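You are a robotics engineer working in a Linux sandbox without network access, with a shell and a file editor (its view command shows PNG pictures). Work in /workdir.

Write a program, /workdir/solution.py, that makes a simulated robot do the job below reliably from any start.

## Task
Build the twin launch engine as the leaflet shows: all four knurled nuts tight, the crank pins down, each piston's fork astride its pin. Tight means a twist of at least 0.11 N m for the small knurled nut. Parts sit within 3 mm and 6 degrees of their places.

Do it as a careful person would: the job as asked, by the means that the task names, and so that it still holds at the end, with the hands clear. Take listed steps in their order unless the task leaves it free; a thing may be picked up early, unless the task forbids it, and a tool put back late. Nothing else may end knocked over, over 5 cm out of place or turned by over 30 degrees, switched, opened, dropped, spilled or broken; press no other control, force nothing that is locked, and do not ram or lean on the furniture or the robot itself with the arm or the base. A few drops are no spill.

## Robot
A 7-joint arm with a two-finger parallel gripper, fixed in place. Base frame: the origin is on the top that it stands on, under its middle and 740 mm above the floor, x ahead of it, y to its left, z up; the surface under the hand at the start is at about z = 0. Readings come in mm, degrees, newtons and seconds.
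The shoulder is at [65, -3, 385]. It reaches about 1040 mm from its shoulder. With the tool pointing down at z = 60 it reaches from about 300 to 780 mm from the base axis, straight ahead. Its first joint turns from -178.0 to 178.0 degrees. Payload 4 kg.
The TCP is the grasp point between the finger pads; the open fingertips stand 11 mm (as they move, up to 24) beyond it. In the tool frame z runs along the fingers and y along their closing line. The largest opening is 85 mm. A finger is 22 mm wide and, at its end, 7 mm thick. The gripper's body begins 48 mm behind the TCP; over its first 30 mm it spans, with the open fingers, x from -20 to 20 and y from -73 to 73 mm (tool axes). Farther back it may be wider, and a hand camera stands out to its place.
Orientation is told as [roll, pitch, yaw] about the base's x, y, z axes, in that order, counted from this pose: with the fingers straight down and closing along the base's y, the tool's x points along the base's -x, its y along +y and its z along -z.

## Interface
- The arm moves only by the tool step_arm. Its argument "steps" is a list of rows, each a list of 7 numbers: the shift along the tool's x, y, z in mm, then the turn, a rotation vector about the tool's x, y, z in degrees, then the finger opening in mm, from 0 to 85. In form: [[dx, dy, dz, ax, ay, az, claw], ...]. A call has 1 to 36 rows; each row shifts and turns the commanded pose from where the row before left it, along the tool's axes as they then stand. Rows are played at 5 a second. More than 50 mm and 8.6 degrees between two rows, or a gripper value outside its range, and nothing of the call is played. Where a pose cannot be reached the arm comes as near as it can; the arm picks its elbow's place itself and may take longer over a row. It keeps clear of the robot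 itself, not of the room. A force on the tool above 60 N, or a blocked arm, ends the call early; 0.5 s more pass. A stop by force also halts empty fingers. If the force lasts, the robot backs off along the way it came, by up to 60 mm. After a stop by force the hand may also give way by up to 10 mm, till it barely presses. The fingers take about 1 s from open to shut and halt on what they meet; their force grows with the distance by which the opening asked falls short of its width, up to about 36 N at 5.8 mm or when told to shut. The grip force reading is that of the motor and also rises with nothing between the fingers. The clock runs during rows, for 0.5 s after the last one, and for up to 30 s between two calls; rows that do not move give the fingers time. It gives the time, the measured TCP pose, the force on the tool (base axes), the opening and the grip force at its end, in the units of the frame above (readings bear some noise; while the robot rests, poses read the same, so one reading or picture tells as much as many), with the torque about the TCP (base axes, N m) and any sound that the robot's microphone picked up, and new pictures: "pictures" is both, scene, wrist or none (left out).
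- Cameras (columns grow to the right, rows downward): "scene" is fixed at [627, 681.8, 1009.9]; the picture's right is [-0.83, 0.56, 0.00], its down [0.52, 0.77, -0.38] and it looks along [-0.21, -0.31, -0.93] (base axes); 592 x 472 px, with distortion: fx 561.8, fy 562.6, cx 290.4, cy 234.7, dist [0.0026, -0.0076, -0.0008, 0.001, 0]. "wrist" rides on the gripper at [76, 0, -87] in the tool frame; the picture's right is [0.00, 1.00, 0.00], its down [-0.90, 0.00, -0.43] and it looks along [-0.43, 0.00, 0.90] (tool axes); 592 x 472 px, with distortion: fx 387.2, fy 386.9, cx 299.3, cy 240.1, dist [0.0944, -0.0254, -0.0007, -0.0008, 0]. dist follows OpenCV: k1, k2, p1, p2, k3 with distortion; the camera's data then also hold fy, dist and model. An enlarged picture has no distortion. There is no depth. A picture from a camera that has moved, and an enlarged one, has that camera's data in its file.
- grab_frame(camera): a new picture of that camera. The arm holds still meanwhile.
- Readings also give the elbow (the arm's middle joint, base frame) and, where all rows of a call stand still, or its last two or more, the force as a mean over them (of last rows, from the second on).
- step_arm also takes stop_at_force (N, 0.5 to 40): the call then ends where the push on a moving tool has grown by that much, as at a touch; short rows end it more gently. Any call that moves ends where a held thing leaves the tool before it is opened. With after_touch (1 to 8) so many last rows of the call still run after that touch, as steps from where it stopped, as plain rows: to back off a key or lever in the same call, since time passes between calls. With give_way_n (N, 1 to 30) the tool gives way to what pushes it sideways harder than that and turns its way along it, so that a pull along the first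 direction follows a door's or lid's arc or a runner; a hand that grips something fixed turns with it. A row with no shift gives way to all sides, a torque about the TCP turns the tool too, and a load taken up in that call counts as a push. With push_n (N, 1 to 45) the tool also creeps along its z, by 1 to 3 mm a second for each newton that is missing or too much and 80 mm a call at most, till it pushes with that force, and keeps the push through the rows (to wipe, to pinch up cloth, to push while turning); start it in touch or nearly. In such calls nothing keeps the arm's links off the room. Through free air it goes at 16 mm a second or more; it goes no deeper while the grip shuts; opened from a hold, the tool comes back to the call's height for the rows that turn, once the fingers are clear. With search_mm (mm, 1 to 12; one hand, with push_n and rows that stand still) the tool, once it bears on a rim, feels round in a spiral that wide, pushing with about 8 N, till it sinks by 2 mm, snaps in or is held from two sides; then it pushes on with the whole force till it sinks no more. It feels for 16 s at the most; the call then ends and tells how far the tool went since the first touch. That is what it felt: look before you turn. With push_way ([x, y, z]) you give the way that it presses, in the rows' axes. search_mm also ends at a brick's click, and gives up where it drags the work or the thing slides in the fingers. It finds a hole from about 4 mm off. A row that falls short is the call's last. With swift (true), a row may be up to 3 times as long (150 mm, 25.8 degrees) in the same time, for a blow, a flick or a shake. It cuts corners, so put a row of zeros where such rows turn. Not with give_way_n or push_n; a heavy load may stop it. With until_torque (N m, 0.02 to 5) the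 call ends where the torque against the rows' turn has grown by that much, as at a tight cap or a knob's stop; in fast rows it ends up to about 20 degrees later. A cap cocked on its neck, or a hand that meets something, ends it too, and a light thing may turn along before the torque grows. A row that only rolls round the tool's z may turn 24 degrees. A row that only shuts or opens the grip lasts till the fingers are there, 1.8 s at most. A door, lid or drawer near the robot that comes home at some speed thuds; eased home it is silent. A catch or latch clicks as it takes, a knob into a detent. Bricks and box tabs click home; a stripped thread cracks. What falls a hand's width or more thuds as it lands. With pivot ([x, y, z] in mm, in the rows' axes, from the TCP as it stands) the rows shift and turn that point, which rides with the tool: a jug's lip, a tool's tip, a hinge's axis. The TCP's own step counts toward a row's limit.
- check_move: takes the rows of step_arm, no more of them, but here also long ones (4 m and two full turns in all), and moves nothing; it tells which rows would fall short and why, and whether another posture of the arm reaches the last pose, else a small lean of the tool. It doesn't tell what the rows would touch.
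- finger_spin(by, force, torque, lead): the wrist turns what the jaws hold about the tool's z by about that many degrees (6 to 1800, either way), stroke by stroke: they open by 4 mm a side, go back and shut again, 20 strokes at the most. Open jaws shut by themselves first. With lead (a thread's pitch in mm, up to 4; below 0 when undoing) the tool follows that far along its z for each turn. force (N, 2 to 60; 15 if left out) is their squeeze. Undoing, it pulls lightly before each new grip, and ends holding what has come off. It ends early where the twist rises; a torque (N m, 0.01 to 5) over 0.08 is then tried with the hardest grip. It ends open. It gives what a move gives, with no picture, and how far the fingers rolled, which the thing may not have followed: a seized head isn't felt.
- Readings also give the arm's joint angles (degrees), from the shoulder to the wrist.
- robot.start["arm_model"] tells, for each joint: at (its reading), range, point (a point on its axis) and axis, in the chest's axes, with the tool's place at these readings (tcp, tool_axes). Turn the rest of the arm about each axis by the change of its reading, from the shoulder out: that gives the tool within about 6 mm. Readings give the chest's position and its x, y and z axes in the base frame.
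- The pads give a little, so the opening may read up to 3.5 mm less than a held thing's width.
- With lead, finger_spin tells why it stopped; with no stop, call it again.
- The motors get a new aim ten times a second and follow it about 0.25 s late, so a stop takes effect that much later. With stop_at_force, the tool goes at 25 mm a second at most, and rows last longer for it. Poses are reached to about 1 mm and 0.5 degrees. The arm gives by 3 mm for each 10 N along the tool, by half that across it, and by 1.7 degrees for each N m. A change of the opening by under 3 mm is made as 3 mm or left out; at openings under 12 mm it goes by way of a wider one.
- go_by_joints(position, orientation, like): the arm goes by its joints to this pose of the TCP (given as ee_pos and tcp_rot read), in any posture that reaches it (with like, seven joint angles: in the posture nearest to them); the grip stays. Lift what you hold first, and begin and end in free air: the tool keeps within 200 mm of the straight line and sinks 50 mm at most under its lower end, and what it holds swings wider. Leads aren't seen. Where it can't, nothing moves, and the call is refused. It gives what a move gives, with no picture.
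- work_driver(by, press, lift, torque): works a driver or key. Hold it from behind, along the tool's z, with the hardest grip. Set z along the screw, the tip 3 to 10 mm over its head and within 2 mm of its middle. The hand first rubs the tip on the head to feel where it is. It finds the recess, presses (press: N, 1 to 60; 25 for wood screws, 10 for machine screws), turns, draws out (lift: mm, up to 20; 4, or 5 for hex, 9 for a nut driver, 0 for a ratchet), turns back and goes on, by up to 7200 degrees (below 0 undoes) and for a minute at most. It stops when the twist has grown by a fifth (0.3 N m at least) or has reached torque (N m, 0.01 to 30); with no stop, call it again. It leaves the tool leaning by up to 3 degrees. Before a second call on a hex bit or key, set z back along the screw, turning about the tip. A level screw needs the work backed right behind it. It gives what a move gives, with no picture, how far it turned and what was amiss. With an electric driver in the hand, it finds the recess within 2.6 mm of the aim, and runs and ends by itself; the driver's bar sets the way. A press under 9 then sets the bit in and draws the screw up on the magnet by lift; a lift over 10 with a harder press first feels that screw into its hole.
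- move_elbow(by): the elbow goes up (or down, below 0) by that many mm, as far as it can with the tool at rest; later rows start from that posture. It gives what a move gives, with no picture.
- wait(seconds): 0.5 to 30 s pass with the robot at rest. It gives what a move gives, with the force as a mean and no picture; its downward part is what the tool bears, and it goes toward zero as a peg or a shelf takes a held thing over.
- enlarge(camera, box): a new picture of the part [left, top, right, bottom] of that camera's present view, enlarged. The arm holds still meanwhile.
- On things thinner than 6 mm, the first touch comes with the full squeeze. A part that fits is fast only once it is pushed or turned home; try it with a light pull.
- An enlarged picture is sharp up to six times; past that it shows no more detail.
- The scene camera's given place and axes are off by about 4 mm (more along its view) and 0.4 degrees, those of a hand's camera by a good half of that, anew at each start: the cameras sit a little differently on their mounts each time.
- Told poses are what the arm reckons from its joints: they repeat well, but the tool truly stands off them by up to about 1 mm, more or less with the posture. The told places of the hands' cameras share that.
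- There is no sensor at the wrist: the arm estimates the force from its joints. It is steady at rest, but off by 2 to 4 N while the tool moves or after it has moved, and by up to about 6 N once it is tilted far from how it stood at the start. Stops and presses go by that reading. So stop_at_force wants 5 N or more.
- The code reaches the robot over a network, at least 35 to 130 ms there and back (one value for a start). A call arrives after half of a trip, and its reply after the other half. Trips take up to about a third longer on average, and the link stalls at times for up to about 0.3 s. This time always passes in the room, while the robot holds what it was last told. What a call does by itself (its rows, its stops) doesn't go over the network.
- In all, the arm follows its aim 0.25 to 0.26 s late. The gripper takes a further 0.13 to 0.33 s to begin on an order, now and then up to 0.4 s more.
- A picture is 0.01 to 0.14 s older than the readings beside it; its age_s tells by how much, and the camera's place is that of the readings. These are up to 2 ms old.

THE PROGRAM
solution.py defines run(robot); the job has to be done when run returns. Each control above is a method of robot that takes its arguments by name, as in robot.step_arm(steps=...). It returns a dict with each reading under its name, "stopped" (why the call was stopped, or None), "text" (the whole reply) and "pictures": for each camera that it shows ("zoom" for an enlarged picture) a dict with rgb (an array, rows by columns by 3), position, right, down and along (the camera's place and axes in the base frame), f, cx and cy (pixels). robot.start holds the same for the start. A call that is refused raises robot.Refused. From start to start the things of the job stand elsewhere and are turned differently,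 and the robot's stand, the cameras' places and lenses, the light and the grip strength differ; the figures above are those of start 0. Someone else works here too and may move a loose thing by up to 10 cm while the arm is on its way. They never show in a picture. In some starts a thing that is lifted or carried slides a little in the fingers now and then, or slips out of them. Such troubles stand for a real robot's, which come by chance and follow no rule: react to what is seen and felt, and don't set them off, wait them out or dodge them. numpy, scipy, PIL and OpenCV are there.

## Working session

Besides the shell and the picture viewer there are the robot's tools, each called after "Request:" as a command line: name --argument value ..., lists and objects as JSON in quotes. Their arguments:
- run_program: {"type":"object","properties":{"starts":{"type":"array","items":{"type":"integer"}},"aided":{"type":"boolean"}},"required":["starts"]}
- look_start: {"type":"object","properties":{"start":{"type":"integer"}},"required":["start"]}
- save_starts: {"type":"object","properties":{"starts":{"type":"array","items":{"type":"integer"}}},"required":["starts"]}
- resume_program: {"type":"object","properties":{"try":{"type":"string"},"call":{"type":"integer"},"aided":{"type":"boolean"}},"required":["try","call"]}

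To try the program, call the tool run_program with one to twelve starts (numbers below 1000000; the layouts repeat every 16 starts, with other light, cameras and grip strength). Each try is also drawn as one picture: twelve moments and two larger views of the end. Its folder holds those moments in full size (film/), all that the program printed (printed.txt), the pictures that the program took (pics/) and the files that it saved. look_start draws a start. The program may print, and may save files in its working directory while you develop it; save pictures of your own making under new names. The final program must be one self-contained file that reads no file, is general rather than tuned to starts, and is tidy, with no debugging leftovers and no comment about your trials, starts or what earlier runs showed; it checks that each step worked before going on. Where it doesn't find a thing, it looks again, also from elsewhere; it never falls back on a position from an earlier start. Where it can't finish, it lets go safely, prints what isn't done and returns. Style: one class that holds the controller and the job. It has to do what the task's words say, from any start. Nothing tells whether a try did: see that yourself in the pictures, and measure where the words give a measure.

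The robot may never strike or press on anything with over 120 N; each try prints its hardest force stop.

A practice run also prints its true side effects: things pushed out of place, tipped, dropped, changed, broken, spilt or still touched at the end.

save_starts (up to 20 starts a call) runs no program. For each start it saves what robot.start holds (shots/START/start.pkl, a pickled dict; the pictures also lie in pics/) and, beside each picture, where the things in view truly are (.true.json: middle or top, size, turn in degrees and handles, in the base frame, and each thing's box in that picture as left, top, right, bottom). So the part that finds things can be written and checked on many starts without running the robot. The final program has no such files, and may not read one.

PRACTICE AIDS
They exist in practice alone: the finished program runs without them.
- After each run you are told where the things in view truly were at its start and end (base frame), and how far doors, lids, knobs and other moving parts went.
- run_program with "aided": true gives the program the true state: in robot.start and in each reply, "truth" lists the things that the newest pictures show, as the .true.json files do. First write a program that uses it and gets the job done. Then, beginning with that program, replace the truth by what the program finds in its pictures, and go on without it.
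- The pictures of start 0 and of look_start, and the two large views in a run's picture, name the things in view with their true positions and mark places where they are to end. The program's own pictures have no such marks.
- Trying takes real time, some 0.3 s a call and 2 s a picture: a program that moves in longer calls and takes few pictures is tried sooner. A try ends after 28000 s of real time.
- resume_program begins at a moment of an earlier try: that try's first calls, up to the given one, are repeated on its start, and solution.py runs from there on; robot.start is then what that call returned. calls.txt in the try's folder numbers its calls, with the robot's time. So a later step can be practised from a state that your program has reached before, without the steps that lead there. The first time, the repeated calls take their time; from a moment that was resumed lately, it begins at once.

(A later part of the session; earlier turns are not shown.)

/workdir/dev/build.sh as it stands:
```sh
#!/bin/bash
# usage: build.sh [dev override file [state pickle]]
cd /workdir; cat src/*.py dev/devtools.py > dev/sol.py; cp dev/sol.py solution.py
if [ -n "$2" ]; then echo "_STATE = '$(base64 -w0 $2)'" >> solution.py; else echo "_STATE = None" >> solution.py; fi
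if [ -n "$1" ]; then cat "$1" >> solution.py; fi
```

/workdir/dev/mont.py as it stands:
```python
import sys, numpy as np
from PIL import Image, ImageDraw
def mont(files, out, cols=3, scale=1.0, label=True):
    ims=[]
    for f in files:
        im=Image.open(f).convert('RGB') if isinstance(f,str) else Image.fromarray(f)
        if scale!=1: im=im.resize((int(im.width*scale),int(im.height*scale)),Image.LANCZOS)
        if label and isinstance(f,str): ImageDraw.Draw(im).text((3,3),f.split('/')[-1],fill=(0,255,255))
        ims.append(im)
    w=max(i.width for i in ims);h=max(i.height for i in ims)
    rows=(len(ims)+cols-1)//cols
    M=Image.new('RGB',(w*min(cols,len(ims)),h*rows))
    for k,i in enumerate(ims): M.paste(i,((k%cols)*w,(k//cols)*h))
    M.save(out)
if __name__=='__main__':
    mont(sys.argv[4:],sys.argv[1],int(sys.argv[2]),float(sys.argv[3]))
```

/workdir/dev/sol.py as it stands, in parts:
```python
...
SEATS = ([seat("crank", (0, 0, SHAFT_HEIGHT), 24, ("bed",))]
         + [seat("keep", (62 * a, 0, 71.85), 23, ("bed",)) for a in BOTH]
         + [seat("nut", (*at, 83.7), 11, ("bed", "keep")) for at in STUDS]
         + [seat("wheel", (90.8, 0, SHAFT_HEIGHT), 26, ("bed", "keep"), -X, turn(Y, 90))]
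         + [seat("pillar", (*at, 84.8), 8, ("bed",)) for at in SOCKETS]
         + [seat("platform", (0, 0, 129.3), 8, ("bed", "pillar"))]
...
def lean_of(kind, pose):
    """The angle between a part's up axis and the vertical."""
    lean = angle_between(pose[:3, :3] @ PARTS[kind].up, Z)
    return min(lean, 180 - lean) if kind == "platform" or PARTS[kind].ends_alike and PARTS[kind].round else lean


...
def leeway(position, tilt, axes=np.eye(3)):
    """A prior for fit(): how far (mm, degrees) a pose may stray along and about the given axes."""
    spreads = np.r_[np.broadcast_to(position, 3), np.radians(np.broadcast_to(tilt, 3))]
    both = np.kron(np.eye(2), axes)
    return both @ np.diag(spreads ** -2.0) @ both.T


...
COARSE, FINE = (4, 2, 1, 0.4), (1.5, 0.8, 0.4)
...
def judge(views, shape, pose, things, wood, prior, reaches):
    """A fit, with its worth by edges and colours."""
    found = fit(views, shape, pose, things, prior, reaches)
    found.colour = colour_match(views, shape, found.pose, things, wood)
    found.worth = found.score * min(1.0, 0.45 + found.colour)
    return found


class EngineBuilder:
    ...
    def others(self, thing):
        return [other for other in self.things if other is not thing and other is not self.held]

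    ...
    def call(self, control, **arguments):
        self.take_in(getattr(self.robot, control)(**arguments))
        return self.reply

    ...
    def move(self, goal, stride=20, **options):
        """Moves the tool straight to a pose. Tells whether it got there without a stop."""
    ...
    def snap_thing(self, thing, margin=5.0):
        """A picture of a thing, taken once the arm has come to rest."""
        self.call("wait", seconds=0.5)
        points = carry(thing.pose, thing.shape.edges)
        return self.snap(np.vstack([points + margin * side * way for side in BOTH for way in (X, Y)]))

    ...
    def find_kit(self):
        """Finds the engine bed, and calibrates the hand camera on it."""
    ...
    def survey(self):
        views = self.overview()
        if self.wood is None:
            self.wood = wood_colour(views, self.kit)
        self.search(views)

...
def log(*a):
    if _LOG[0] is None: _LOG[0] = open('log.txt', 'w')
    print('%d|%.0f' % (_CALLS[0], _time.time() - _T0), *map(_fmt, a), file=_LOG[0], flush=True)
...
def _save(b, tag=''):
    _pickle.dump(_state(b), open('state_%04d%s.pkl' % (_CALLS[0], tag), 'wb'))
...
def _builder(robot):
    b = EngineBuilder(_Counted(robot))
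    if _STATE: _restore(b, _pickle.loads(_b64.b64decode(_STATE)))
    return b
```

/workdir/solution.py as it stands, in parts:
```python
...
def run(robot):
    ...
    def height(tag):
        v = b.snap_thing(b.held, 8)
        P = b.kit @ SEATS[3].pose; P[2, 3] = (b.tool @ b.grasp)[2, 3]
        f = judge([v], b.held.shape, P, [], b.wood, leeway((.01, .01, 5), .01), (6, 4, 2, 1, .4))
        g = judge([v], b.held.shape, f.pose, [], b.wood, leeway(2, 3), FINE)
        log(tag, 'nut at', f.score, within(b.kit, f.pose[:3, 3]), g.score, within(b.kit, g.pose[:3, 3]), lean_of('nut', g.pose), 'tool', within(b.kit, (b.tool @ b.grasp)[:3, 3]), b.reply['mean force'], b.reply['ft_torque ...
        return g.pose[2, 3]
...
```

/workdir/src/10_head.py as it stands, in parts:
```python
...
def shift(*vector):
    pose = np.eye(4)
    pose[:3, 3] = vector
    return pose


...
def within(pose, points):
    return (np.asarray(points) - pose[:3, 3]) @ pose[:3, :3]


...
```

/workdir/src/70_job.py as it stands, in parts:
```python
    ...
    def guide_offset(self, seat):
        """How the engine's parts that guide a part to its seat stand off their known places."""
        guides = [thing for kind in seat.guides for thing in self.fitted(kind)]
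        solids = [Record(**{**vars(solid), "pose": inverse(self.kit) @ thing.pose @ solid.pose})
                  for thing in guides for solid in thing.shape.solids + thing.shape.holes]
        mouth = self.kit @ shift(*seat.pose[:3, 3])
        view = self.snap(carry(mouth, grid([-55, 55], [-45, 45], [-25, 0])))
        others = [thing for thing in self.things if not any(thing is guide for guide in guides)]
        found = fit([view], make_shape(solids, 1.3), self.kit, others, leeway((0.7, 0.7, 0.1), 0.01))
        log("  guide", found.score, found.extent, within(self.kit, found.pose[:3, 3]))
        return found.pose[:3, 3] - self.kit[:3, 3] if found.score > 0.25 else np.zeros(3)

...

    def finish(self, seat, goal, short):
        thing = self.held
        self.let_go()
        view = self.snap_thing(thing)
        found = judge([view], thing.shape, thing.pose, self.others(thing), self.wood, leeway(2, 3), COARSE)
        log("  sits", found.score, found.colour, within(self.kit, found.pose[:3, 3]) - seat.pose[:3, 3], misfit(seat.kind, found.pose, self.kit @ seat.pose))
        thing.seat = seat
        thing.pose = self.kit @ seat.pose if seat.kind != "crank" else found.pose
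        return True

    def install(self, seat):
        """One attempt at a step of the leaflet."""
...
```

Request:
resume_program --try "011_start1" --call 159

```text
start 1: the program ran to its end; ended at 386 s after 107 calls; force stops 0; side effects: none; picture: runs/016_start1/film.png
truly, at the start (base frame, mm): bright twin crank middle [560.0, 326.0, 30.0], turned 90.0 degrees; brass bearing keep middle [532.0, 8.0, 18.0], turned -175.0 degrees; brass bearing keep middle [495.0, 60.0, 18.0], turned 90.0 degrees; maroon disc wheel middle [606.0, 416.0, 48.0], turned -162.0 degrees; turned pillar middle [513.0, 122.0, 61.0], turned 90.0 degrees; turned pillar middle [463.0, 122.0, 61.0], turned 90.0 degrees; turned pillar middle [513.0, 169.0, 61.0], turned 90.0 degrees; turned pillar middle [463.0, 169.0, 61.0], turned 90.0 degrees; maroon cylinder platform middle [363.0, 63.0, 24.0], turned 90.0 degrees; lagged cylinder middle [555.0, 568.0, 38.0], turned 90.0 degrees; fork-ended piston middle [370.0, 520.0, 87.0], turned 90.0 degrees; brass gland head middle [450.0, 534.0, 23.0], turned 71.0 degrees; lagged cylinder middle [364.0, 658.0, 38.0], turned -149.0 degrees; fork-ended piston middle [370.0, 610.0, 87.0], turned 90.0 degrees; brass gland head middle [533.0, 707.0, 13.0], turned 56.0 degrees; small knurled nut middle [590.0, 208.0, 18.0], turned 87.0 degrees
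truly, at the end (base frame, mm): bright twin crank middle [420.0, 338.0, 62.0], turned 90.0 degrees; brass bearing keep middle [420.0, 387.0, 72.0], turned -90.0 degrees; brass bearing keep middle [420.0, 263.0, 72.0], turned 90.0 degrees; maroon disc wheel middle [606.0, 416.0, 48.0], turned -162.0 degrees; turned pillar middle [513.0, 122.0, 61.0], turned 90.0 degrees; turned pillar middle [463.0, 122.0, 61.0], turned 90.0 degrees; turned pillar middle [513.0, 169.0, 61.0], turned 90.0 degrees; turned pillar middle [463.0, 169.0, 61.0], turned 90.0 degrees; maroon cylinder platform middle [363.0, 63.0, 24.0], turned 90.0 degrees; lagged cylinder middle [555.0, 568.0, 38.0], turned 90.0 degrees; fork-ended piston middle [370.0, 520.0, 87.0], turned 90.0 degrees; brass gland head middle [450.0, 534.0, 23.0], turned 71.0 degrees; lagged cylinder middle [364.0, 658.0, 38.0], turned -149.0 degrees; fork-ended piston middle [370.0, 610.0, 87.0], turned 90.0 degrees; brass gland head middle [533.0, 707.0, 13.0], turned 56.0 degrees; small knurled nut middle [441.0, 263.0, 85.0], turned 65.0 degrees
```

```bash
cd /workdir; R=$(ls -d runs/*/ | tail -1); cut -c1-230 $R/log.txt
```

```text
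171|7   measure (0.52 0.53 0.52 0.53 0.53)
171|7   level 0.52 0.46
171|7 inspect nut 2 [-117.6 -170.0 19.23] 0.00 0.52 0.88 (1.77 1.14)
171|7 plan (0.84 True 16.90 28.90 0.00)
177|12   pre 0.53 0.98 [-0.02 -0.11 0.00]
179|13   closed 16.90 16.90 22.70
182|15   hand 16.90 0.59 0.97 [-0.22 0.37 0.05] [0.12 0.69 -0.00]
187|18   hand 16.90 0.53 0.93 [-0.02 0.02 0.04] [0.02 0.11 -0.00]
188|19   guide 0.50 1277.33 [-0.43 0.17 0.15]
191|20   hand 16.90 0.54 0.93 [-0.06 0.01 0.08] [0.01 -0.13 -0.00]
192|21   guide 0.49 1181.51 [-0.64 0.27 -0.04]
194|23    ! step_arm stopped in row 13: the force on the tool changed by as much as was asked; the commanded pose now lies on the row's line, as far along as the tool got ()
194|23   home nut 5.93 [-0.30 0.09 -5.93] (0.40 -1.60 2.50) stopped in row 13: the force on the tool changed by as much as was asked; the commanded pose now lies on the row's line, as far along as the tool got
196|25 touch nut at 0.32 [-62.0 -21.0 90.4] 0.53 [-62.6 -20.9 89.8] 0.71 tool [-62.7 -20.1 89.5] (0.42 -1.64 2.39) (0.40 0.22 0.23) [34.4 44.6 -0.20 102.2 0.40 34.0 -4.60]
199|30 turned nut at 0.53 [-62.0 -21.0 89.8] 0.54 [-61.9 -21.2 89.4] 0.68 tool [-61.5 -20.4 89.1] (-0.37 -2.08 1.56) (0.26 0.11 0.03) [72.0 62.1 64.9 104.1 -65.2 61.7 -130.2]
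202|32 back nut at 0.24 [-62.0 -21.0 90.2] 0.56 [-62.7 -21.3 90.0] 0.81 tool [-62.7 -20.3 89.7] (-0.24 0.67 0.88) (0.12 0.03 0.00) [29.1 45.1 -8.10 102.0 9.90 34.4 -12.90]
206|37 turned nut at 0.40 [-62.0 -21.0 89.3] 0.51 [-61.6 -21.0 89.0] 0.75 tool [-61.8 -20.1 89.4] (-0.77 0.73 1.70) (0.07 0.02 0.18) [67.7 56.4 55.0 103.8 -57.6 53.8 -135.7]
209|40 back nut at 0.25 [-62.0 -21.0 90.0] 0.56 [-62.6 -21.3 89.8] 0.73 tool [-62.8 -20.2 89.6] (0.32 -0.10 0.94) (0.05 0.04 -0.07) [26.4 45.4 -12.30 102.3 15.40 34.5 -17.50]
213|46 turned nut at 0.46 [-62.0 -21.0 88.2] 0.54 [-62.0 -20.7 88.5] 1.25 tool [-61.7 -20.4 89.3] (0.02 0.36 1.17) (-0.06 -0.15 0.08) [67.1 55.7 53.7 103.8 -56.6 52.8 -136.4]
216|48 back nut at 0.34 [-62.0 -21.0 89.0] 0.56 [-62.3 -21.4 89.1] 0.80 tool [-62.5 -20.6 89.6] (-0.02 0.27 0.58) (0.27 0.05 0.04) [26.9 45.5 -11.90 101.9 15.30 34.9 -17.80]
220|54 turned nut at 0.47 [-62.0 -21.0 88.3] 0.56 [-61.8 -20.9 88.2] 1.26 tool [-61.9 -19.87 89.2] (-1.90 -2.58 0.41) (0.08 -0.07 0.00) [67.2 55.8 53.8 103.7 -56.4 53.0 -136.7]
223|56 back nut at 0.26 [-62.0 -21.0 88.9] 0.56 [-62.7 -21.1 88.4] 0.83 tool [-62.3 -20.2 89.9] (-0.23 -0.11 -0.08) (0.23 -0.09 0.14) [26.9 45.3 -11.90 102.2 15.40 34.6 -17.90]
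227|64 turned nut at 0.53 [-62.0 -21.0 88.0] 0.56 [-61.9 -21.0 87.8] 1.16 tool [-61.6 -20.0 87.4] (0.78 -1.51 1.11) (0.31 -0.11 -0.02) [67.0 55.9 53.4 103.8 -56.6 52.6 -136.5]
230|66 back nut at 0.27 [-62.0 -21.0 88.4] 0.55 [-62.6 -21.2 88.2] 0.84 tool [-63.0 -20.2 89.3] (-1.82 0.59 1.23) (-0.06 -0.16 -0.04) [26.4 45.3 -12.30 102.4 15.60 34.2 -17.80]
234|72 turned nut at 0.50 [-62.0 -21.0 87.5] 0.57 [-61.8 -21.0 87.2] 1.01 tool [-61.6 -20.1 86.8] (-1.72 -1.89 1.45) (0.08 -0.19 0.30) [67.1 56.0 53.7 104.0 -57.2 52.6 -136.1]
237|74 back nut at 0.36 [-62.0 -21.0 88.2] 0.57 [-62.4 -21.2 88.0] 0.84 tool [-62.4 -20.8 86.9] (-0.53 0.62 -0.02) (0.08 -0.14 -0.01) [26.6 45.8 -12.20 102.0 15.70 34.5 -18.00]
241|81 turned nut at 0.52 [-62.0 -21.0 87.2] 0.57 [-61.9 -21.0 87.0] 0.83 tool [-61.8 -19.91 87.9] (-2.26 -2.25 0.72) (0.18 -0.13 0.13) [67.0 55.9 53.7 104.0 -57.1 52.8 -136.2]
244|83 back nut at 0.31 [-62.0 -21.0 87.6] 0.55 [-62.4 -21.3 87.5] 0.89 tool [-62.7 -20.8 88.5] (-1.70 -0.89 0.28) (0.31 -0.23 0.00) [26.3 45.7 -12.40 101.8 15.50 34.9 -17.80]
248|90 turned nut at 0.48 [-62.0 -21.0 86.6] 0.58 [-61.8 -21.0 86.4] 0.68 tool [-61.8 -20.1 86.7] (-2.90 -2.49 -0.66) (0.14 -0.27 0.04) [66.2 55.3 52.0 103.9 -55.8 51.6 -137.3]
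251|93 back nut at 0.29 [-62.0 -21.0 87.2] 0.54 [-62.4 -21.4 87.1] 0.94 tool [-62.5 -20.3 87.5] (-0.14 0.27 1.03) (0.25 0.06 0.22) [26.6 45.7 -12.20 101.9 15.60 34.7 -18.10]
255|101 turned nut at 0.43 [-62.0 -21.0 86.6] 0.57 [-61.5 -21.0 86.2] 0.56 tool [-61.6 -20.2 85.9] (-0.40 0.70 0.70) (-0.04 -0.22 0.09) [66.2 55.4 51.8 103.6 -55.4 51.6 -137.4]
258|103 back nut at 0.39 [-62.0 -21.0 86.6] 0.54 [-62.2 -21.4 86.8] 1.03 tool [-63.1 -20.4 87.7] (-1.19 0.46 1.32) (0.26 -0.33 0.10) [26.8 45.7 -11.90 102.0 15.50 34.6 -18.00]
262|109 turned nut at 0.46 [-62.0 -21.0 86.0] 0.56 [-61.7 -21.0 85.7] 0.83 tool [-61.5 -20.1 86.1] (-1.31 0.61 0.50) (0.03 -0.03 0.12) [66.1 55.2 51.8 104.0 -56.0 51.2 -136.5]
265|112 back nut at 0.30 [-62.0 -21.0 86.1] 0.54 [-62.3 -21.6 86.4] 1.04 tool [-62.9 -20.1 87.1] (-0.31 -0.64 0.87) (0.27 -0.12 0.11) [26.5 45.8 -12.30 102.0 15.60 34.6 -17.90]
```

```bash
cd /workdir; ls runs/016_start1/*.pkl; cat > dev/r2.py <<'E'


def run(robot):
    b = _builder(robot); _CALLS[0] = 268; b.aim = b.tool
    def height(tag):
        v = b.snap_thing(b.held, 8)
        P = b.kit @ SEATS[3].pose; P[2, 3] = (b.tool @ b.grasp)[2, 3]
        g = judge([v], b.held.shape, P, [], b.wood, leeway(2, 3), COARSE)
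        log(tag, 'nut at', g.score, within(b.kit, g.pose[:3, 3]), lean_of('nut', g.pose), 'tool', within(b.kit, (b.tool @ b.grasp)[:3, 3]), b.reply['mean force'], b.reply['ft_torque'], b.joints)
        return g.pose[2, 3]
    b.claw = 25
    b.move(shift(0, 0, -1.5) @ b.tool)
    height('start')
    for k in range(3):
        r = b.call('finger_spin', by=720, lead=0.8, force=15, torque=0.2)
        log(r['text'].replace('\n', ' | '))
        height('spun')
E
dev/build.sh dev/r2.py runs/016_start1/state_0194nut.pkl
```

```text
runs/016_start1/state_0194nut.pkl
```

Request:
resume_program --try "016_start1" --call 265

```text
start 1: the program ran to its end; ended at 592 s after 15 calls; force stops 0; side effects: none; picture: runs/017_start1/film.png
truly, at the start (base frame, mm): bright twin crank middle [560.0, 326.0, 30.0], turned 90.0 degrees; brass bearing keep middle [532.0, 8.0, 18.0], turned -175.0 degrees; brass bearing keep middle [495.0, 60.0, 18.0], turned 90.0 degrees; maroon disc wheel middle [606.0, 416.0, 48.0], turned -162.0 degrees; turned pillar middle [513.0, 122.0, 61.0], turned 90.0 degrees; turned pillar middle [463.0, 122.0, 61.0], turned 90.0 degrees; turned pillar middle [513.0, 169.0, 61.0], turned 90.0 degrees; turned pillar middle [463.0, 169.0, 61.0], turned 90.0 degrees; maroon cylinder platform middle [363.0, 63.0, 24.0], turned 90.0 degrees; lagged cylinder middle [555.0, 568.0, 38.0], turned 90.0 degrees; fork-ended piston middle [370.0, 520.0, 87.0], turned 90.0 degrees; brass gland head middle [450.0, 534.0, 23.0], turned 71.0 degrees; lagged cylinder middle [364.0, 658.0, 38.0], turned -149.0 degrees; fork-ended piston middle [370.0, 610.0, 87.0], turned 90.0 degrees; brass gland head middle [533.0, 707.0, 13.0], turned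 56.0 degrees; small knurled nut middle [590.0, 208.0, 18.0], turned 87.0 degrees
truly, at the end (base frame, mm): bright twin crank middle [420.0, 338.0, 62.0], turned 90.0 degrees; brass bearing keep middle [420.0, 387.0, 72.0], turned -90.0 degrees; brass bearing keep middle [420.0, 263.0, 72.0], turned 90.0 degrees; maroon disc wheel middle [606.0, 416.0, 48.0], turned -162.0 degrees; turned pillar middle [513.0, 122.0, 61.0], turned 90.0 degrees; turned pillar middle [463.0, 122.0, 61.0], turned 90.0 degrees; turned pillar middle [513.0, 169.0, 61.0], turned 90.0 degrees; turned pillar middle [463.0, 169.0, 61.0], turned 90.0 degrees; maroon cylinder platform middle [363.0, 63.0, 24.0], turned 90.0 degrees; lagged cylinder middle [555.0, 568.0, 38.0], turned 90.0 degrees; fork-ended piston middle [370.0, 520.0, 87.0], turned 90.0 degrees; brass gland head middle [450.0, 534.0, 23.0], turned 71.0 degrees; lagged cylinder middle [364.0, 658.0, 38.0], turned -149.0 degrees; fork-ended piston middle [370.0, 610.0, 87.0], turned 90.0 degrees; brass gland head middle [533.0, 708.0, 13.0], turned 56.0 degrees; small knurled nut middle [441.0, 263.0, 84.0], turned 33.0 degrees
```

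```bash
cd /workdir; R=$(ls -d runs/*/ | tail -1); cat $R/log.txt | sed 's/| elbow.*1.0\]\] |//'
```

```text
271|92 start nut at 0.56 [-62.4 -21.3 86.4] 1.00 tool [-63.0 -20.2 85.1] (-0.08 -1.14 0.58) (0.28 -0.13 0.22) [26.6 46.0 -12.20 102.0 15.70 34.3 -18.00]
272|152 time: 459.9 | ee_pos: [441.0, 263.4, 106.9] | tcp_rot: [0.3, 0.6, 10.5] | ft_force: [0.5, -0.6, 0.6] | mean force: [0.48, -0.58, 0.56] | ft_torque: [0.09, 0.13, -0.01] | opening: 25.9 | finger_force: 0.2 | joint angles: [61.0, 51.6, 42.7, 103.9, -49.1, 45.5, -161.5]  fingers rolled: 560.0 | strokes: 8
274|153 spun nut at 0.62 [-61.9 -20.8 85.3] 0.91 tool [-61.5 -20.2 84.2] (0.49 -0.58 0.56) (0.10 0.11 -0.01) [61.0 51.6 42.7 103.9 -49.1 45.5 -161.5]
275|211 time: 534.6 | ee_pos: [441.3, 263.4, 107.6] | tcp_rot: [1.0, 0.0, 124.4] | ft_force: [0.1, 0.9, 0.4] | mean force: [0.12, 0.82, 0.39] | ft_torque: [0.04, 0.25, -0.04] | opening: 25.9 | finger_force: 0.1 | joint angles: [45.4, 45.9, 16.8, 102.5, -20.8, 35.7, -71.7]  fingers rolled: 608.0 | strokes: 6
277|212 spun nut at 0.52 [-62.5 -20.8 85.5] 1.15 tool [-62.2 -19.71 84.9] (0.14 0.91 0.37) (0.05 0.22 -0.04) [45.4 45.9 16.80 102.5 -20.8 35.7 -71.7]
278|259    ! finger_spin the twist at the wrist rose to the torque asked for ()
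278|259 time: 591.3 | ee_pos: [441.2, 263.4, 108.2] | tcp_rot: [0.6, -0.3, 147.4] | ft_force: [-0.6, -0.6, 0.2] | mean force: [-0.76, -0.8, 0.21] | ft_torque: [0.31, -0.06, 0.2] | opening: 26.6 | finger_force: 0.1 | joint angles: [41.7, 45.2, 11.1, 102.6, -14.1, 34.3, -54.7]  fingers rolled: 312.0 | strokes: 6 | stopped: the twist at the wrist rose to the torque asked for
280|260 spun nut at 0.52 [-62.7 -21.2 85.8] 1.24 tool [-62.3 -19.83 85.5] (-0.70 -0.66 0.17) (0.33 -0.09 0.20) [41.7 45.2 11.10 102.6 -14.10 34.3 -54.7]
```

```bash
cd /workdir; cat > dev/r2.py <<'E'


def run(robot):
    b = _builder(robot); _CALLS[0] = 283; b.aim = b.tool
    def look():
        b.snap_thing(b.held, 3)
    look()
    for claw in (15.5, 13.5, 0.):
        for rep in range(2):
            b.call('step_arm', steps=[[0, 0, 0, 0, 0, -20, 25.]] * 3)
            b.call('step_arm', steps=[[0, 0, 0, 0, 0, 5, 25.]] * 2)
            t0 = b.reply['ft_torque'][2]
            b.call('step_arm', steps=[[0, 0, 0, 0, 0, 0, claw]] * 3)
            T = [t0, b.reply['ft_torque'][2]]; ff = b.reply['finger_force'], b.opening
            for k in range(10):
                b.call('step_arm', steps=[[0, 0, 0, 0, 0, 2.5, claw]] * 2); T.append(b.reply['ft_torque'][2])
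            b.call('step_arm', steps=[[0, 0, 0, 0, 0, 0, 25.]] * 3); T.append(b.reply['ft_torque'][2])
            log(claw, ff, T)
            look()
E
dev/build.sh dev/r2.py runs/016_start1/state_0194nut.pkl
```

```text
(no output)
```

Request:
resume_program --try "017_start1" --call 280

```text
start 1: the program ran to its end; ended at 696 s after 101 calls; force stops 0; side effects: none; picture: runs/018_start1/film.png
truly, at the start (base frame, mm): bright twin crank middle [560.0, 326.0, 30.0], turned 90.0 degrees; brass bearing keep middle [532.0, 8.0, 18.0], turned -175.0 degrees; brass bearing keep middle [495.0, 60.0, 18.0], turned 90.0 degrees; maroon disc wheel middle [606.0, 416.0, 48.0], turned -162.0 degrees; turned pillar middle [513.0, 122.0, 61.0], turned 90.0 degrees; turned pillar middle [463.0, 122.0, 61.0], turned 90.0 degrees; turned pillar middle [513.0, 169.0, 61.0], turned 90.0 degrees; turned pillar middle [463.0, 169.0, 61.0], turned 90.0 degrees; maroon cylinder platform middle [363.0, 63.0, 24.0], turned 90.0 degrees; lagged cylinder middle [555.0, 568.0, 38.0], turned 90.0 degrees; fork-ended piston middle [370.0, 520.0, 87.0], turned 90.0 degrees; brass gland head middle [450.0, 534.0, 23.0], turned 71.0 degrees; lagged cylinder middle [364.0, 658.0, 38.0], turned -149.0 degrees; fork-ended piston middle [370.0, 610.0, 87.0], turned 90.0 degrees; brass gland head middle [533.0, 707.0, 13.0], turned 56.0 degrees; small knurled nut middle [590.0, 208.0, 18.0], turned 87.0 degrees
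truly, at the end (base frame, mm): bright twin crank middle [420.0, 338.0, 62.0], turned 90.0 degrees; brass bearing keep middle [420.0, 387.0, 72.0], turned -90.0 degrees; brass bearing keep middle [420.0, 263.0, 72.0], turned 90.0 degrees; maroon disc wheel middle [606.0, 416.0, 48.0], turned -162.0 degrees; turned pillar middle [513.0, 122.0, 61.0], turned 90.0 degrees; turned pillar middle [463.0, 122.0, 61.0], turned 90.0 degrees; turned pillar middle [513.0, 169.0, 61.0], turned 90.0 degrees; turned pillar middle [463.0, 169.0, 61.0], turned 90.0 degrees; maroon cylinder platform middle [363.0, 63.0, 24.0], turned 90.0 degrees; lagged cylinder middle [555.0, 568.0, 38.0], turned 90.0 degrees; fork-ended piston middle [370.0, 520.0, 87.0], turned 90.0 degrees; brass gland head middle [450.0, 534.0, 23.0], turned 71.0 degrees; lagged cylinder middle [364.0, 658.0, 38.0], turned -149.0 degrees; fork-ended piston middle [370.0, 610.0, 87.0], turned 90.0 degrees; brass gland head middle [533.0, 708.0, 13.0], turned 56.0 degrees; small knurled nut middle [441.0, 263.0, 84.0], turned 31.0 degrees
```

```bash
cd /workdir; R=$(ls -d runs/*/ | tail -1); cat $R/log.txt; python dev/mont.py /tmp/m.png 4 0.55 $(ls $R/pics/*zoom.png | tail -7)
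```

```text
299|189 15.50 (17.70 16.90) (-0.10 -0.01 0.23 0.13 0.02 0.15 0.13 0.09 0.12 0.23 0.29 0.19 0.12)
315|206 15.50 (17.00 16.90) (-0.08 -0.08 0.13 0.42 0.24 0.41 0.25 0.06 0.12 0.10 0.17 0.08 0.09)
331|221 13.50 (15.70 16.90) (0.22 0.21 0.20 0.20 0.23 0.26 0.01 0.26 0.19 0.18 0.39 0.28 0.20)
347|237 13.50 (15.60 16.90) (0.07 0.06 0.29 0.11 0.00 0.17 0.29 0.18 0.33 0.30 0.17 0.33 0.26)
363|253 0.00 (27.00 16.90) (0.08 0.05 0.19 0.26 0.17 0.19 0.19 0.19 0.22 0.28 0.27 0.14 -0.05)
379|270 0.00 (27.00 16.90) (0.17 0.17 0.25 0.30 0.27 0.08 0.27 0.14 0.16 0.17 0.25 0.34 0.25)
```

View /tmp/m.png

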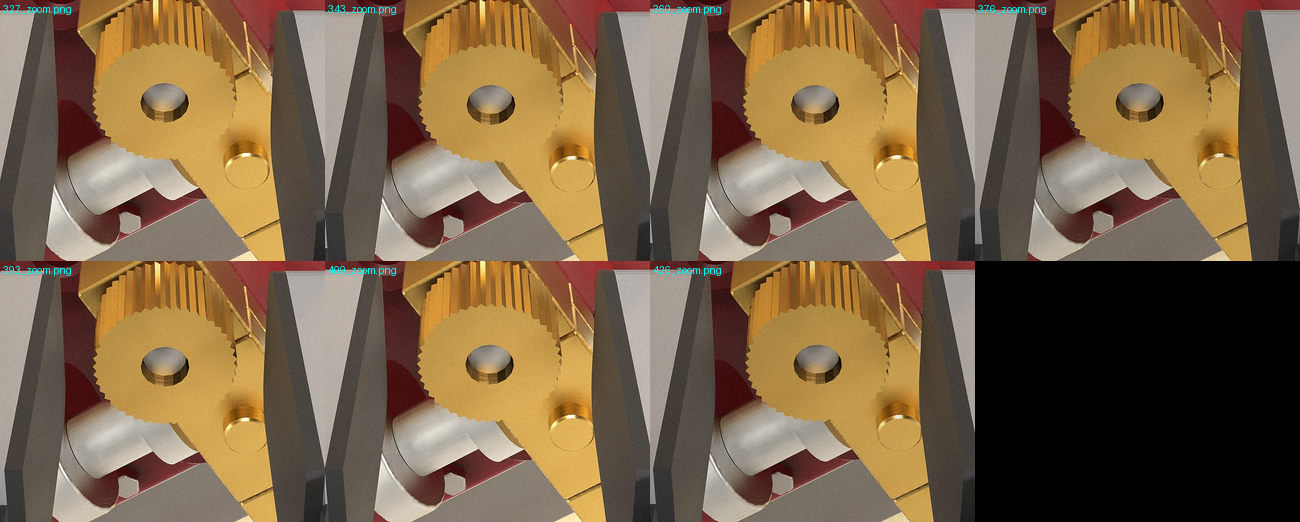

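```bash
cd /workdir; cat > dev/r2.py <<'E'


def run(robot):
    b = _builder(robot); _CALLS[0] = 283; b.aim = b.tool
    def series(claw, n=30):
        b.call('step_arm', steps=[[0, 0, 0, 0, 0, -(2 * n + 10) / 4, 25.]] * 4)
        b.call('step_arm', steps=[[0, 0, 0, 0, 0, 5, 25.]] * 2)
        b.call('step_arm', steps=[[0, 0, 0, 0, 0, 0, claw]] * 3)
        T = []; ff = b.reply['finger_force'], b.opening
        for k in range(n):
            b.call('step_arm', steps=[[0, 0, 0, 0, 0, 2, claw]]); T.append(b.reply['ft_torque'][2])
        b.call('step_arm', steps=[[0, 0, 0, 0, 0, 0, 25.]] * 3)
        log(claw, ff, within(b.kit, (b.tool @ b.grasp)[:3, 3]), '%.3f +- %.3f' % (np.mean(T[3:]), np.std(T[3:]) / np.sqrt(n - 3)), np.array(T))
    for claw in (25., 0., 15.5, 25., 0.):
        series(claw)
    b.call('step_arm', steps=[[0, 0, 3, 0, 0, 0, 25.]])
    for claw in (0., 25., 0.):
        series(claw)
E
dev/build.sh dev/r2.py runs/016_start1/state_0194nut.pkl
```

```text
(no output)
```

Request:
resume_program --try "017_start1" --call 280

```text
start 1: the program ran to its end; ended at 825 s after 276 calls; force stops 0; side effects: none; picture: runs/019_start1/film.png
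truly, at the start (base frame, mm): bright twin crank middle [560.0, 326.0, 30.0], turned 90.0 degrees; brass bearing keep middle [532.0, 8.0, 18.0], turned -175.0 degrees; brass bearing keep middle [495.0, 60.0, 18.0], turned 90.0 degrees; maroon disc wheel middle [606.0, 416.0, 48.0], turned -162.0 degrees; turned pillar middle [513.0, 122.0, 61.0], turned 90.0 degrees; turned pillar middle [463.0, 122.0, 61.0], turned 90.0 degrees; turned pillar middle [513.0, 169.0, 61.0], turned 90.0 degrees; turned pillar middle [463.0, 169.0, 61.0], turned 90.0 degrees; maroon cylinder platform middle [363.0, 63.0, 24.0], turned 90.0 degrees; lagged cylinder middle [555.0, 568.0, 38.0], turned 90.0 degrees; fork-ended piston middle [370.0, 520.0, 87.0], turned 90.0 degrees; brass gland head middle [450.0, 534.0, 23.0], turned 71.0 degrees; lagged cylinder middle [364.0, 658.0, 38.0], turned -149.0 degrees; fork-ended piston middle [370.0, 610.0, 87.0], turned 90.0 degrees; brass gland head middle [533.0, 707.0, 13.0], turned 56.0 degrees; small knurled nut middle [590.0, 208.0, 18.0], turned 87.0 degrees
truly, at the end (base frame, mm): bright twin crank middle [420.0, 338.0, 62.0], turned 90.0 degrees; brass bearing keep middle [420.0, 387.0, 72.0], turned -90.0 degrees; brass bearing keep middle [420.0, 263.0, 72.0], turned 90.0 degrees; maroon disc wheel middle [606.0, 416.0, 48.0], turned -162.0 degrees; turned pillar middle [513.0, 122.0, 61.0], turned 90.0 degrees; turned pillar middle [463.0, 122.0, 61.0], turned 90.0 degrees; turned pillar middle [513.0, 169.0, 61.0], turned 90.0 degrees; turned pillar middle [463.0, 169.0, 61.0], turned 90.0 degrees; maroon cylinder platform middle [363.0, 63.0, 24.0], turned 90.0 degrees; lagged cylinder middle [555.0, 568.0, 38.0],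 turned 90.0 degrees; fork-ended piston middle [370.0, 520.0, 87.0], turned 90.0 degrees; brass gland head middle [450.0, 534.0, 23.0], turned 71.0 degrees; lagged cylinder middle [364.0, 658.0, 38.0], turned -149.0 degrees; fork-ended piston middle [370.0, 610.0, 87.0], turned 90.0 degrees; brass gland head middle [533.0, 708.0, 13.0], turned 56.0 degrees; small knurled nut middle [441.0, 263.0, 84.0], turned 26.0 degrees
```

```bash
cd /workdir; R=$(ls -d runs/*/ | tail -1); cat $R/log.txt
```

```text
317|9 25.00 (0.00 26.60) [-62.5 -19.74 85.2] 0.136 +- 0.012 [0.11 -0.06 0.11 0.19 0.13 0.10 0.10 0.20 0.14 0.15 0.05 0.08 0.12 0.24 0.19 0.11 0.10 0.16 0.18 0.19 0.17 0.22 0.13 0.17 0.20 0.10 0.19 0.01 0.04 0.00]
351|38 0.00 (26.80 16.90) [-62.2 -19.38 85.2] 0.210 +- 0.020 [0.16 0.22 0.12 0.11 0.19 -0.01 0.22 0.10 0.24 0.28 0.16 0.35 0.30 0.32 0.43 0.25 0.19 0.11 0.18 0.08 0.40 0.26 0.22 0.08 0.30 0.30 0.15 0.12 0.19 0.16]
385|69 15.50 (16.90 16.90) [-62.5 -20.1 85.6] 0.206 +- 0.014 [0.20 0.00 0.23 0.30 0.22 0.29 0.22 0.17 0.02 0.14 0.12 0.10 0.28 0.08 0.24 0.37 0.22 0.26 0.23 0.25 0.25 0.16 0.16 0.23 0.23 0.26 0.23 0.23 0.18 0.13]
419|77 25.00 (0.20 24.80) [-62.3 -20.0 85.6] 0.123 +- 0.019 [0.20 0.05 0.20 0.20 0.35 0.14 0.09 0.06 0.05 0.17 0.28 0.10 0.06 0.04 0.13 0.14 0.09 0.12 0.02 0.18 0.02 0.12 0.26 0.37 0.08 0.16 0.07 -0.02 -0.05 0.08]
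453|109 0.00 (26.80 16.90) [-62.7 -20.0 85.6] 0.212 +- 0.018 [0.09 0.05 0.22 0.18 0.22 0.21 0.21 0.10 0.20 0.12 0.15 0.04 0.10 0.24 0.30 0.43 0.19 0.41 0.18 0.19 0.10 0.26 0.32 0.24 0.06 0.17 0.23 0.33 0.33 0.21]
488|143 0.00 (27.20 16.90) [-62.5 -20.3 82.0] 0.196 +- 0.017 [0.30 0.06 0.10 0.27 0.08 0.28 0.19 0.23 0.44 0.36 0.23 0.28 0.08 0.19 0.20 0.16 0.18 0.16 0.20 0.14 0.19 0.12 0.16 0.18 0.20 0.04 0.04 0.16 0.32 0.21]
522|151 25.00 (0.10 24.80) [-62.3 -20.3 82.1] 0.115 +- 0.016 [0.18 0.09 -0.03 0.08 0.22 0.20 0.16 0.17 0.22 0.10 0.00 0.22 0.07 0.10 0.30 -0.01 0.04 0.03 -0.02 0.16 0.12 0.06 -0.02 0.19 0.09 0.15 0.05 0.16 0.11 0.15]
556|184 0.00 (27.00 16.90) [-62.4 -20.1 82.5] 0.198 +- 0.023 [0.20 0.12 -0.04 -0.03 0.11 0.15 0.23 0.19 0.08 0.12 0.22 0.24 0.11 0.34 0.11 0.40 0.18 0.31 0.45 0.34 0.35 0.39 0.20 0.12 0.07 0.11 0.06 0.05 0.28 0.16]
```

```bash
cd /workdir; cat > dev/r2.py <<'E'


def run(robot):
    b = _builder(robot); _CALLS[0] = 268; b.aim = b.tool
    def yaw():
        r = b.call('grab_frame', camera='wrist')
        return [t for t in r['truth'] if 'nut' in t['name'] and t['centre'][2] > 60]
    b.claw = 25
    b.move(shift(0, 0, -2.5) @ b.tool)
    log(yaw())
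    def y(): return [(t['yaw'], t['centre'][2]) for t in yaw()]
    for k in range(4):
        b.call('step_arm', steps=[[0, 0, 0, 0, 0, 0, 15.5]])
        for j in range(2):
            b.call('step_arm', steps=[[0, 0, 0, 0, 0, 15, 15.5]] * 3); log('own', y(), b.reply['ft_torque'][2])
        b.call('step_arm', steps=[[0, 0, 0, 0, 0, 0, 25]] + [[0, 0, 0, 0, 0, -18, 25]] * 5)
    for tq in (0.05, 0.08, 0.11, 0.11, 0.15, 0.15, 0.2, 0.25, 0.3):
        r = b.call('finger_spin', by=90, lead=0.8, force=15, torque=tq)
        log(tq, r['text'].split('1.0]]')[-1].replace('\n', ' | '), y())
E
dev/build.sh dev/r2.py runs/016_start1/state_0194nut.pkl
```

```text
(no output)
```

Request:
resume_program --try "016_start1" --call 265 --aided true

```text
start 1: the program crashed; ended at 388 s after 5 calls; force stops 0; side effects: none; picture: runs/020_start1/film.png
truly, at the start (base frame, mm): bright twin crank middle [560.0, 326.0, 30.0], turned 90.0 degrees; brass bearing keep middle [532.0, 8.0, 18.0], turned -175.0 degrees; brass bearing keep middle [495.0, 60.0, 18.0], turned 90.0 degrees; maroon disc wheel middle [606.0, 416.0, 48.0], turned -162.0 degrees; turned pillar middle [513.0, 122.0, 61.0], turned 90.0 degrees; turned pillar middle [463.0, 122.0, 61.0], turned 90.0 degrees; turned pillar middle [513.0, 169.0, 61.0], turned 90.0 degrees; turned pillar middle [463.0, 169.0, 61.0], turned 90.0 degrees; maroon cylinder platform middle [363.0, 63.0, 24.0], turned 90.0 degrees; lagged cylinder middle [555.0, 568.0, 38.0], turned 90.0 degrees; fork-ended piston middle [370.0, 520.0, 87.0], turned 90.0 degrees; brass gland head middle [450.0, 534.0, 23.0], turned 71.0 degrees; lagged cylinder middle [364.0, 658.0, 38.0], turned -149.0 degrees; fork-ended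 piston middle [370.0, 610.0, 87.0], turned 90.0 degrees; brass gland head middle [533.0, 707.0, 13.0], turned 56.0 degrees; small knurled nut middle [590.0, 208.0, 18.0], turned 87.0 degrees
truly, at the end (base frame, mm): bright twin crank middle [420.0, 338.0, 62.0], turned 90.0 degrees; brass bearing keep middle [420.0, 387.0, 72.0], turned -90.0 degrees; brass bearing keep middle [420.0, 263.0, 72.0], turned 90.0 degrees; maroon disc wheel middle [606.0, 416.0, 48.0], turned -162.0 degrees; turned pillar middle [513.0, 122.0, 61.0], turned 90.0 degrees; turned pillar middle [463.0, 122.0, 61.0], turned 90.0 degrees; turned pillar middle [513.0, 169.0, 61.0], turned 90.0 degrees; turned pillar middle [463.0, 169.0, 61.0], turned 90.0 degrees; maroon cylinder platform middle [363.0, 63.0, 24.0], turned 90.0 degrees; lagged cylinder middle [555.0, 568.0, 38.0], turned 90.0 degrees; fork-ended piston middle [370.0, 520.0, 87.0], turned 90.0 degrees; brass gland head middle [450.0, 534.0, 23.0], turned 71.0 degrees; lagged cylinder middle [364.0, 658.0, 38.0], turned -149.0 degrees; fork-ended piston middle [370.0, 610.0, 87.0], turned 90.0 degrees; brass gland head middle [533.0, 707.0, 13.0], turned 56.0 degrees; small knurled nut middle [441.0, 263.0, 85.0], turned 65.0 degrees
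Traceback (most recent call last):
  File "solution.py", line 1630, in run
    log(yaw())
        ~~~^^
  File "solution.py", line 1626, in yaw
    r = b.call('grab_frame', camera='wrist')
  File "solution.py", line 939, in call
    self.take_in(getattr(self.robot, control)(**arguments))
    ~~~~~~~~~~~~^^^^^^^^^^^^^^^^^^^^^^^^^^^^^^^^^^^^^^^^^^^
  File "solution.py", line 933, in take_in
    axes = Rotation.from_euler("xyz", reply["tcp_rot"], degrees=True).as_matrix()
                                      ~~~~~^^^^^^^^^^^
KeyError: 'tcp_rot'
```

```bash
cd /workdir; R=$(ls -d runs/*/ | tail -1); cat $R/log.txt
```

```text
cat: runs/020_start1//log.txt: No such file or directory
```

```bash
cd /workdir; sed -i "s/r = b.call('grab_frame', camera='wrist')/r = b.robot.grab_frame(camera='wrist')/" dev/r2.py; dev/build.sh dev/r2.py runs/016_start1/state_0194nut.pkl
```

```text
(no output)
```

Request:
resume_program --try "016_start1" --call 265 --aided true

```text
start 1: the program ran to its end; ended at 549 s after 47 calls; force stops 0; side effects: none; picture: runs/021_start1/film.png
truly, at the start (base frame, mm): bright twin crank middle [560.0, 326.0, 30.0], turned 90.0 degrees; brass bearing keep middle [532.0, 8.0, 18.0], turned -175.0 degrees; brass bearing keep middle [495.0, 60.0, 18.0], turned 90.0 degrees; maroon disc wheel middle [606.0, 416.0, 48.0], turned -162.0 degrees; turned pillar middle [513.0, 122.0, 61.0], turned 90.0 degrees; turned pillar middle [463.0, 122.0, 61.0], turned 90.0 degrees; turned pillar middle [513.0, 169.0, 61.0], turned 90.0 degrees; turned pillar middle [463.0, 169.0, 61.0], turned 90.0 degrees; maroon cylinder platform middle [363.0, 63.0, 24.0], turned 90.0 degrees; lagged cylinder middle [555.0, 568.0, 38.0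], turned 90.0 degrees; fork-ended piston middle [370.0, 520.0, 87.0], turned 90.0 degrees; brass gland head middle [450.0, 534.0, 23.0], turned 71.0 degrees; lagged cylinder middle [364.0, 658.0, 38.0], turned -149.0 degrees; fork-ended piston middle [370.0, 610.0, 87.0], turned 90.0 degrees; brass gland head middle [533.0, 707.0, 13.0], turned 56.0 degrees; small knurled nut middle [590.0, 208.0, 18.0], turned 87.0 degrees
truly, at the end (base frame, mm): bright twin crank middle [420.0, 338.0, 62.0], turned 90.0 degrees; brass bearing keep middle [420.0, 387.0, 72.0], turned -90.0 degrees; brass bearing keep middle [420.0, 263.0, 72.0], turned 90.0 degrees; maroon disc wheel middle [606.0, 416.0, 48.0], turned -162.0 degrees; turned pillar middle [513.0, 122.0, 61.0], turned 90.0 degrees; turned pillar middle [463.0, 122.0, 61.0], turned 90.0 degrees; turned pillar middle [513.0, 169.0, 61.0], turned 90.0 degrees; turned pillar middle [463.0, 169.0, 61.0], turned 90.0 degrees; maroon cylinder platform middle [363.0, 63.0, 24.0], turned 90.0 degrees; lagged cylinder middle [555.0, 568.0, 38.0], turned 90.0 degrees; fork-ended piston middle [370.0, 520.0, 87.0], turned 90.0 degrees; brass gland head middle [450.0, 534.0, 23.0], turned 71.0 degrees; lagged cylinder middle [364.0, 658.0, 38.0], turned -149.0 degrees; fork-ended piston middle [370.0, 610.0, 87.0], turned 90.0 degrees; brass gland head middle [533.0, 708.0, 13.0], turned 56.0 degrees; small knurled nut middle [441.0, 263.0, 84.0], turned 41.0 degrees
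```

```bash
cd /workdir; R=$(ls -d runs/*/ | tail -1); cat $R/log.txt
```

```text
270|2 ({'name': 'small knurled nut', 'centre': [441.0, 263.0, 85.0], 'size': [17.0, 17.0, 12.0], 'yaw': 65.0, 'tilt': 0, 'foot_top_z': [79.0, 91.0]})
273|6 own ((20.00 85.00)) 0.15
275|9 own ((-25.00 85.00)) -0.05
279|15 own ((-71.00 84.00)) 0.21
281|17 own ((-116.00 84.00)) 0.12
285|22 own ((-161.00 84.00)) 0.09
287|24 own ((155.00 84.00)) 0.21
291|29 own ((109.00 84.00)) 0.07
293|31 own ((66.00 84.00)) 0.23
295|40    ! finger_spin the twist at the wrist rose to the torque asked for ()
296|41 0.05  | fingers rolled: 0.0 | strokes: 2 | stopped: the twist at the wrist rose to the torque asked for ((64.00 84.00))
297|51    ! finger_spin the twist at the wrist rose to the torque asked for ()
298|51 0.08  | fingers rolled: 1.0 | strokes: 2 | stopped: the twist at the wrist rose to the torque asked for ((60.00 84.00))
299|62    ! finger_spin the twist at the wrist rose to the torque asked for ()
300|62 0.11  | fingers rolled: 2.0 | strokes: 2 | stopped: the twist at the wrist rose to the torque asked for ((52.00 84.00))
301|71    ! finger_spin the twist at the wrist rose to the torque asked for ()
302|72 0.11  | fingers rolled: 0.0 | strokes: 2 | stopped: the twist at the wrist rose to the torque asked for ((51.00 84.00))
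304|88 0.15  | fingers rolled: 90.0 | strokes: 3 ((46.00 84.00))
306|98 0.15  | fingers rolled: 90.0 | strokes: 2 ((45.00 84.00))
307|116    ! finger_spin the twist at the wrist rose to the torque asked for ()
308|117 0.20  | fingers rolled: 73.0 | strokes: 2 | stopped: the twist at the wrist rose to the torque asked for ((43.00 84.00))
310|130 0.25  | fingers rolled: 90.0 | strokes: 2 ((42.00 84.00))
312|145 0.30  | fingers rolled: 90.0 | strokes: 2 ((41.00 84.00))
```

```bash
cd /workdir
python - <<'E'
p='src/70_job.py'; s=open(p).read()
s=s.replace("leeway((0.7, 0.7, 0.1), 0.01))","leeway(0.7, 0.01))")
s=s.replace('''    def finish(self, seat, goal, short):
        thing = self.held
''','''    def screw(self, seat):
        """Runs the nut on its stud down and tightens it till the fingers slip on its knurl."""
        nut, place = self.held, self.kit @ seat.pose
        stroke = ([[0, 0, 0, 0, 0, 0, 0]] + [[0, 0, 0.05, 0, 0, 24, 0]] * 8
                  + [[0, 0, 0, 0, 0, 0, 25]] + [[0, 0, 0, 0, 0, -24, 25]] * 8)
        self.claw, seated = 25.0, 0
        for _ in range(14):
            self.call("step_arm", steps=stroke * 2)
            self.aim = self.aim @ shift(0, 0, 0.8)
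            nut.pose = self.tool @ self.grasp
            view = self.snap_thing(nut, 8)
            found = judge([view], nut.shape, nut.pose, self.others(nut), self.wood, leeway(2, 2), COARSE)
            height = found.pose[2, 3] - place[2, 3] - self.guide_offset(seat)[2]
            log("  nut", found.score, height, within(view.tool @ self.grasp, found.pose[:3, 3]), self.reply["ft_force"])
            seated += height < 0.7
            if seated == 3:
                break
            self.move(shift(*found.pose[:3, 3] - (view.tool @ self.grasp)[:3, 3]) @ self.aim)
        reply = self.call("finger_spin", by=90, lead=0.8, torque=0.12)
        log("  spin", reply["text"].split("1.0]]")[-1].replace("\\n", " | "))
        self.aim = self.tool

    def finish(self, seat, goal, short):
        thing = self.held
        if seat.kind == "nut":
            self.screw(seat)
''')
open(p,'w').write(s)
E
cat > dev/r1.py <<'E'


def run(robot):
    b = _builder(robot)
    if not _STATE: b.find_kit(); b.survey(); _save(b)
    for seat in SEATS:
        if any(t.seat is seat for t in b.things): continue
        log('== seat', seat.kind)
        if not b.install(seat): break
        _save(b)
E
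dev/build.sh dev/r1.py
```

```text
(no output)
```

Request:
run_program --starts '[1]'

```text
start 1: the program ran to its end; ended at 124 s after 70 calls; force stops 0; side effects: none; picture: runs/022_start1/film.png
truly, at the start (base frame, mm): bright twin crank middle [560.0, 326.0, 30.0], turned 90.0 degrees; brass bearing keep middle [532.0, 8.0, 18.0], turned -175.0 degrees; brass bearing keep middle [495.0, 60.0, 18.0], turned 90.0 degrees; maroon disc wheel middle [606.0, 416.0, 48.0], turned -162.0 degrees; turned pillar middle [513.0, 122.0, 61.0], turned 90.0 degrees; turned pillar middle [463.0, 122.0, 61.0], turned 90.0 degrees; turned pillar middle [513.0, 169.0, 61.0], turned 90.0 degrees; turned pillar middle [463.0, 169.0, 61.0], turned 90.0 degrees; maroon cylinder platform middle [363.0, 63.0, 24.0], turned 90.0 degrees; lagged cylinder middle [555.0, 568.0, 38.0], turned 90.0 degrees; fork-ended piston middle [370.0, 520.0, 87.0], turned 90.0 degrees; brass gland head middle [450.0, 534.0, 23.0], turned 71.0 degrees; lagged cylinder middle [364.0, 658.0, 38.0], turned -149.0 degrees; fork-ended piston middle [370.0, 610.0, 87.0], turned 90.0 degrees; brass gland head middle [533.0, 707.0, 13.0], turned 56.0 degrees; small knurled nut middle [590.0, 208.0, 18.0], turned 87.0 degrees
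truly, at the end (base frame, mm): bright twin crank middle [561.0, 326.0, 30.0], turned 90.0 degrees; brass bearing keep middle [532.0, 8.0, 18.0], turned -175.0 degrees; brass bearing keep middle [495.0, 60.0, 18.0], turned 90.0 degrees; maroon disc wheel middle [606.0, 416.0, 48.0], turned -162.0 degrees; turned pillar middle [513.0, 122.0, 61.0], turned 90.0 degrees; turned pillar middle [463.0, 122.0, 61.0], turned 90.0 degrees; turned pillar middle [513.0, 169.0, 61.0], turned 90.0 degrees; turned pillar middle [463.0, 169.0, 61.0], turned 90.0 degrees; maroon cylinder platform middle [363.0, 63.0, 24.0], turned 90.0 degrees; lagged cylinder middle [555.0, 568.0, 38.0], turned 90.0 degrees; fork-ended piston middle [370.0, 520.0, 87.0], turned 90.0 degrees; brass gland head middle [450.0, 534.0, 23.0], turned 71.0 degrees; lagged cylinder middle [364.0, 658.0, 38.0], turned -149.0 degrees; fork-ended piston middle [370.0, 610.0, 87.0], turned 90.0 degrees; brass gland head middle [533.0, 707.0, 13.0], turned 56.0 degrees; small knurled nut middle [590.0, 208.0, 18.0], turned 87.0 degrees
```

```bash
cd /workdir; R=$(ls -d runs/*/ | tail -1); cat > dev/show.sh <<'E'
#!/bin/bash
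sed -e 's/the force on the tool changed by as much as was asked.*/FORCE/' -e 's/the twist at the wrist rose to the torque asked for/TWIST/' "$1/log.txt" | grep -v '! step_arm stopped in row [0-9]*: FORCE' | cut -c1-${2:-170}
E
chmod +x dev/show.sh; dev/show.sh $R | grep -v -e measure -e found -e level
```

```text
20|17 kit 0.49 [420.6 325.2 -0.02] [-0.01 -0.28 -1.11] [-0.14 -0.11 -0.03]
51|47 == seat crank
59|54 inspect crank 2 [-11.89 -140.1 34.1] 90.00 0.57 0.85 (0.52 0.20)
59|54 plan (0.66 True 19.80 31.80 0.25)
64|57   pre 0.56 0.77 [-0.10 0.31 -0.00]
66|58   closed 20.20 19.80 23.30
69|61   hand 20.20 0.56 0.89 [-0.23 0.08 -0.04] [0.21 -0.33 0.22]
```

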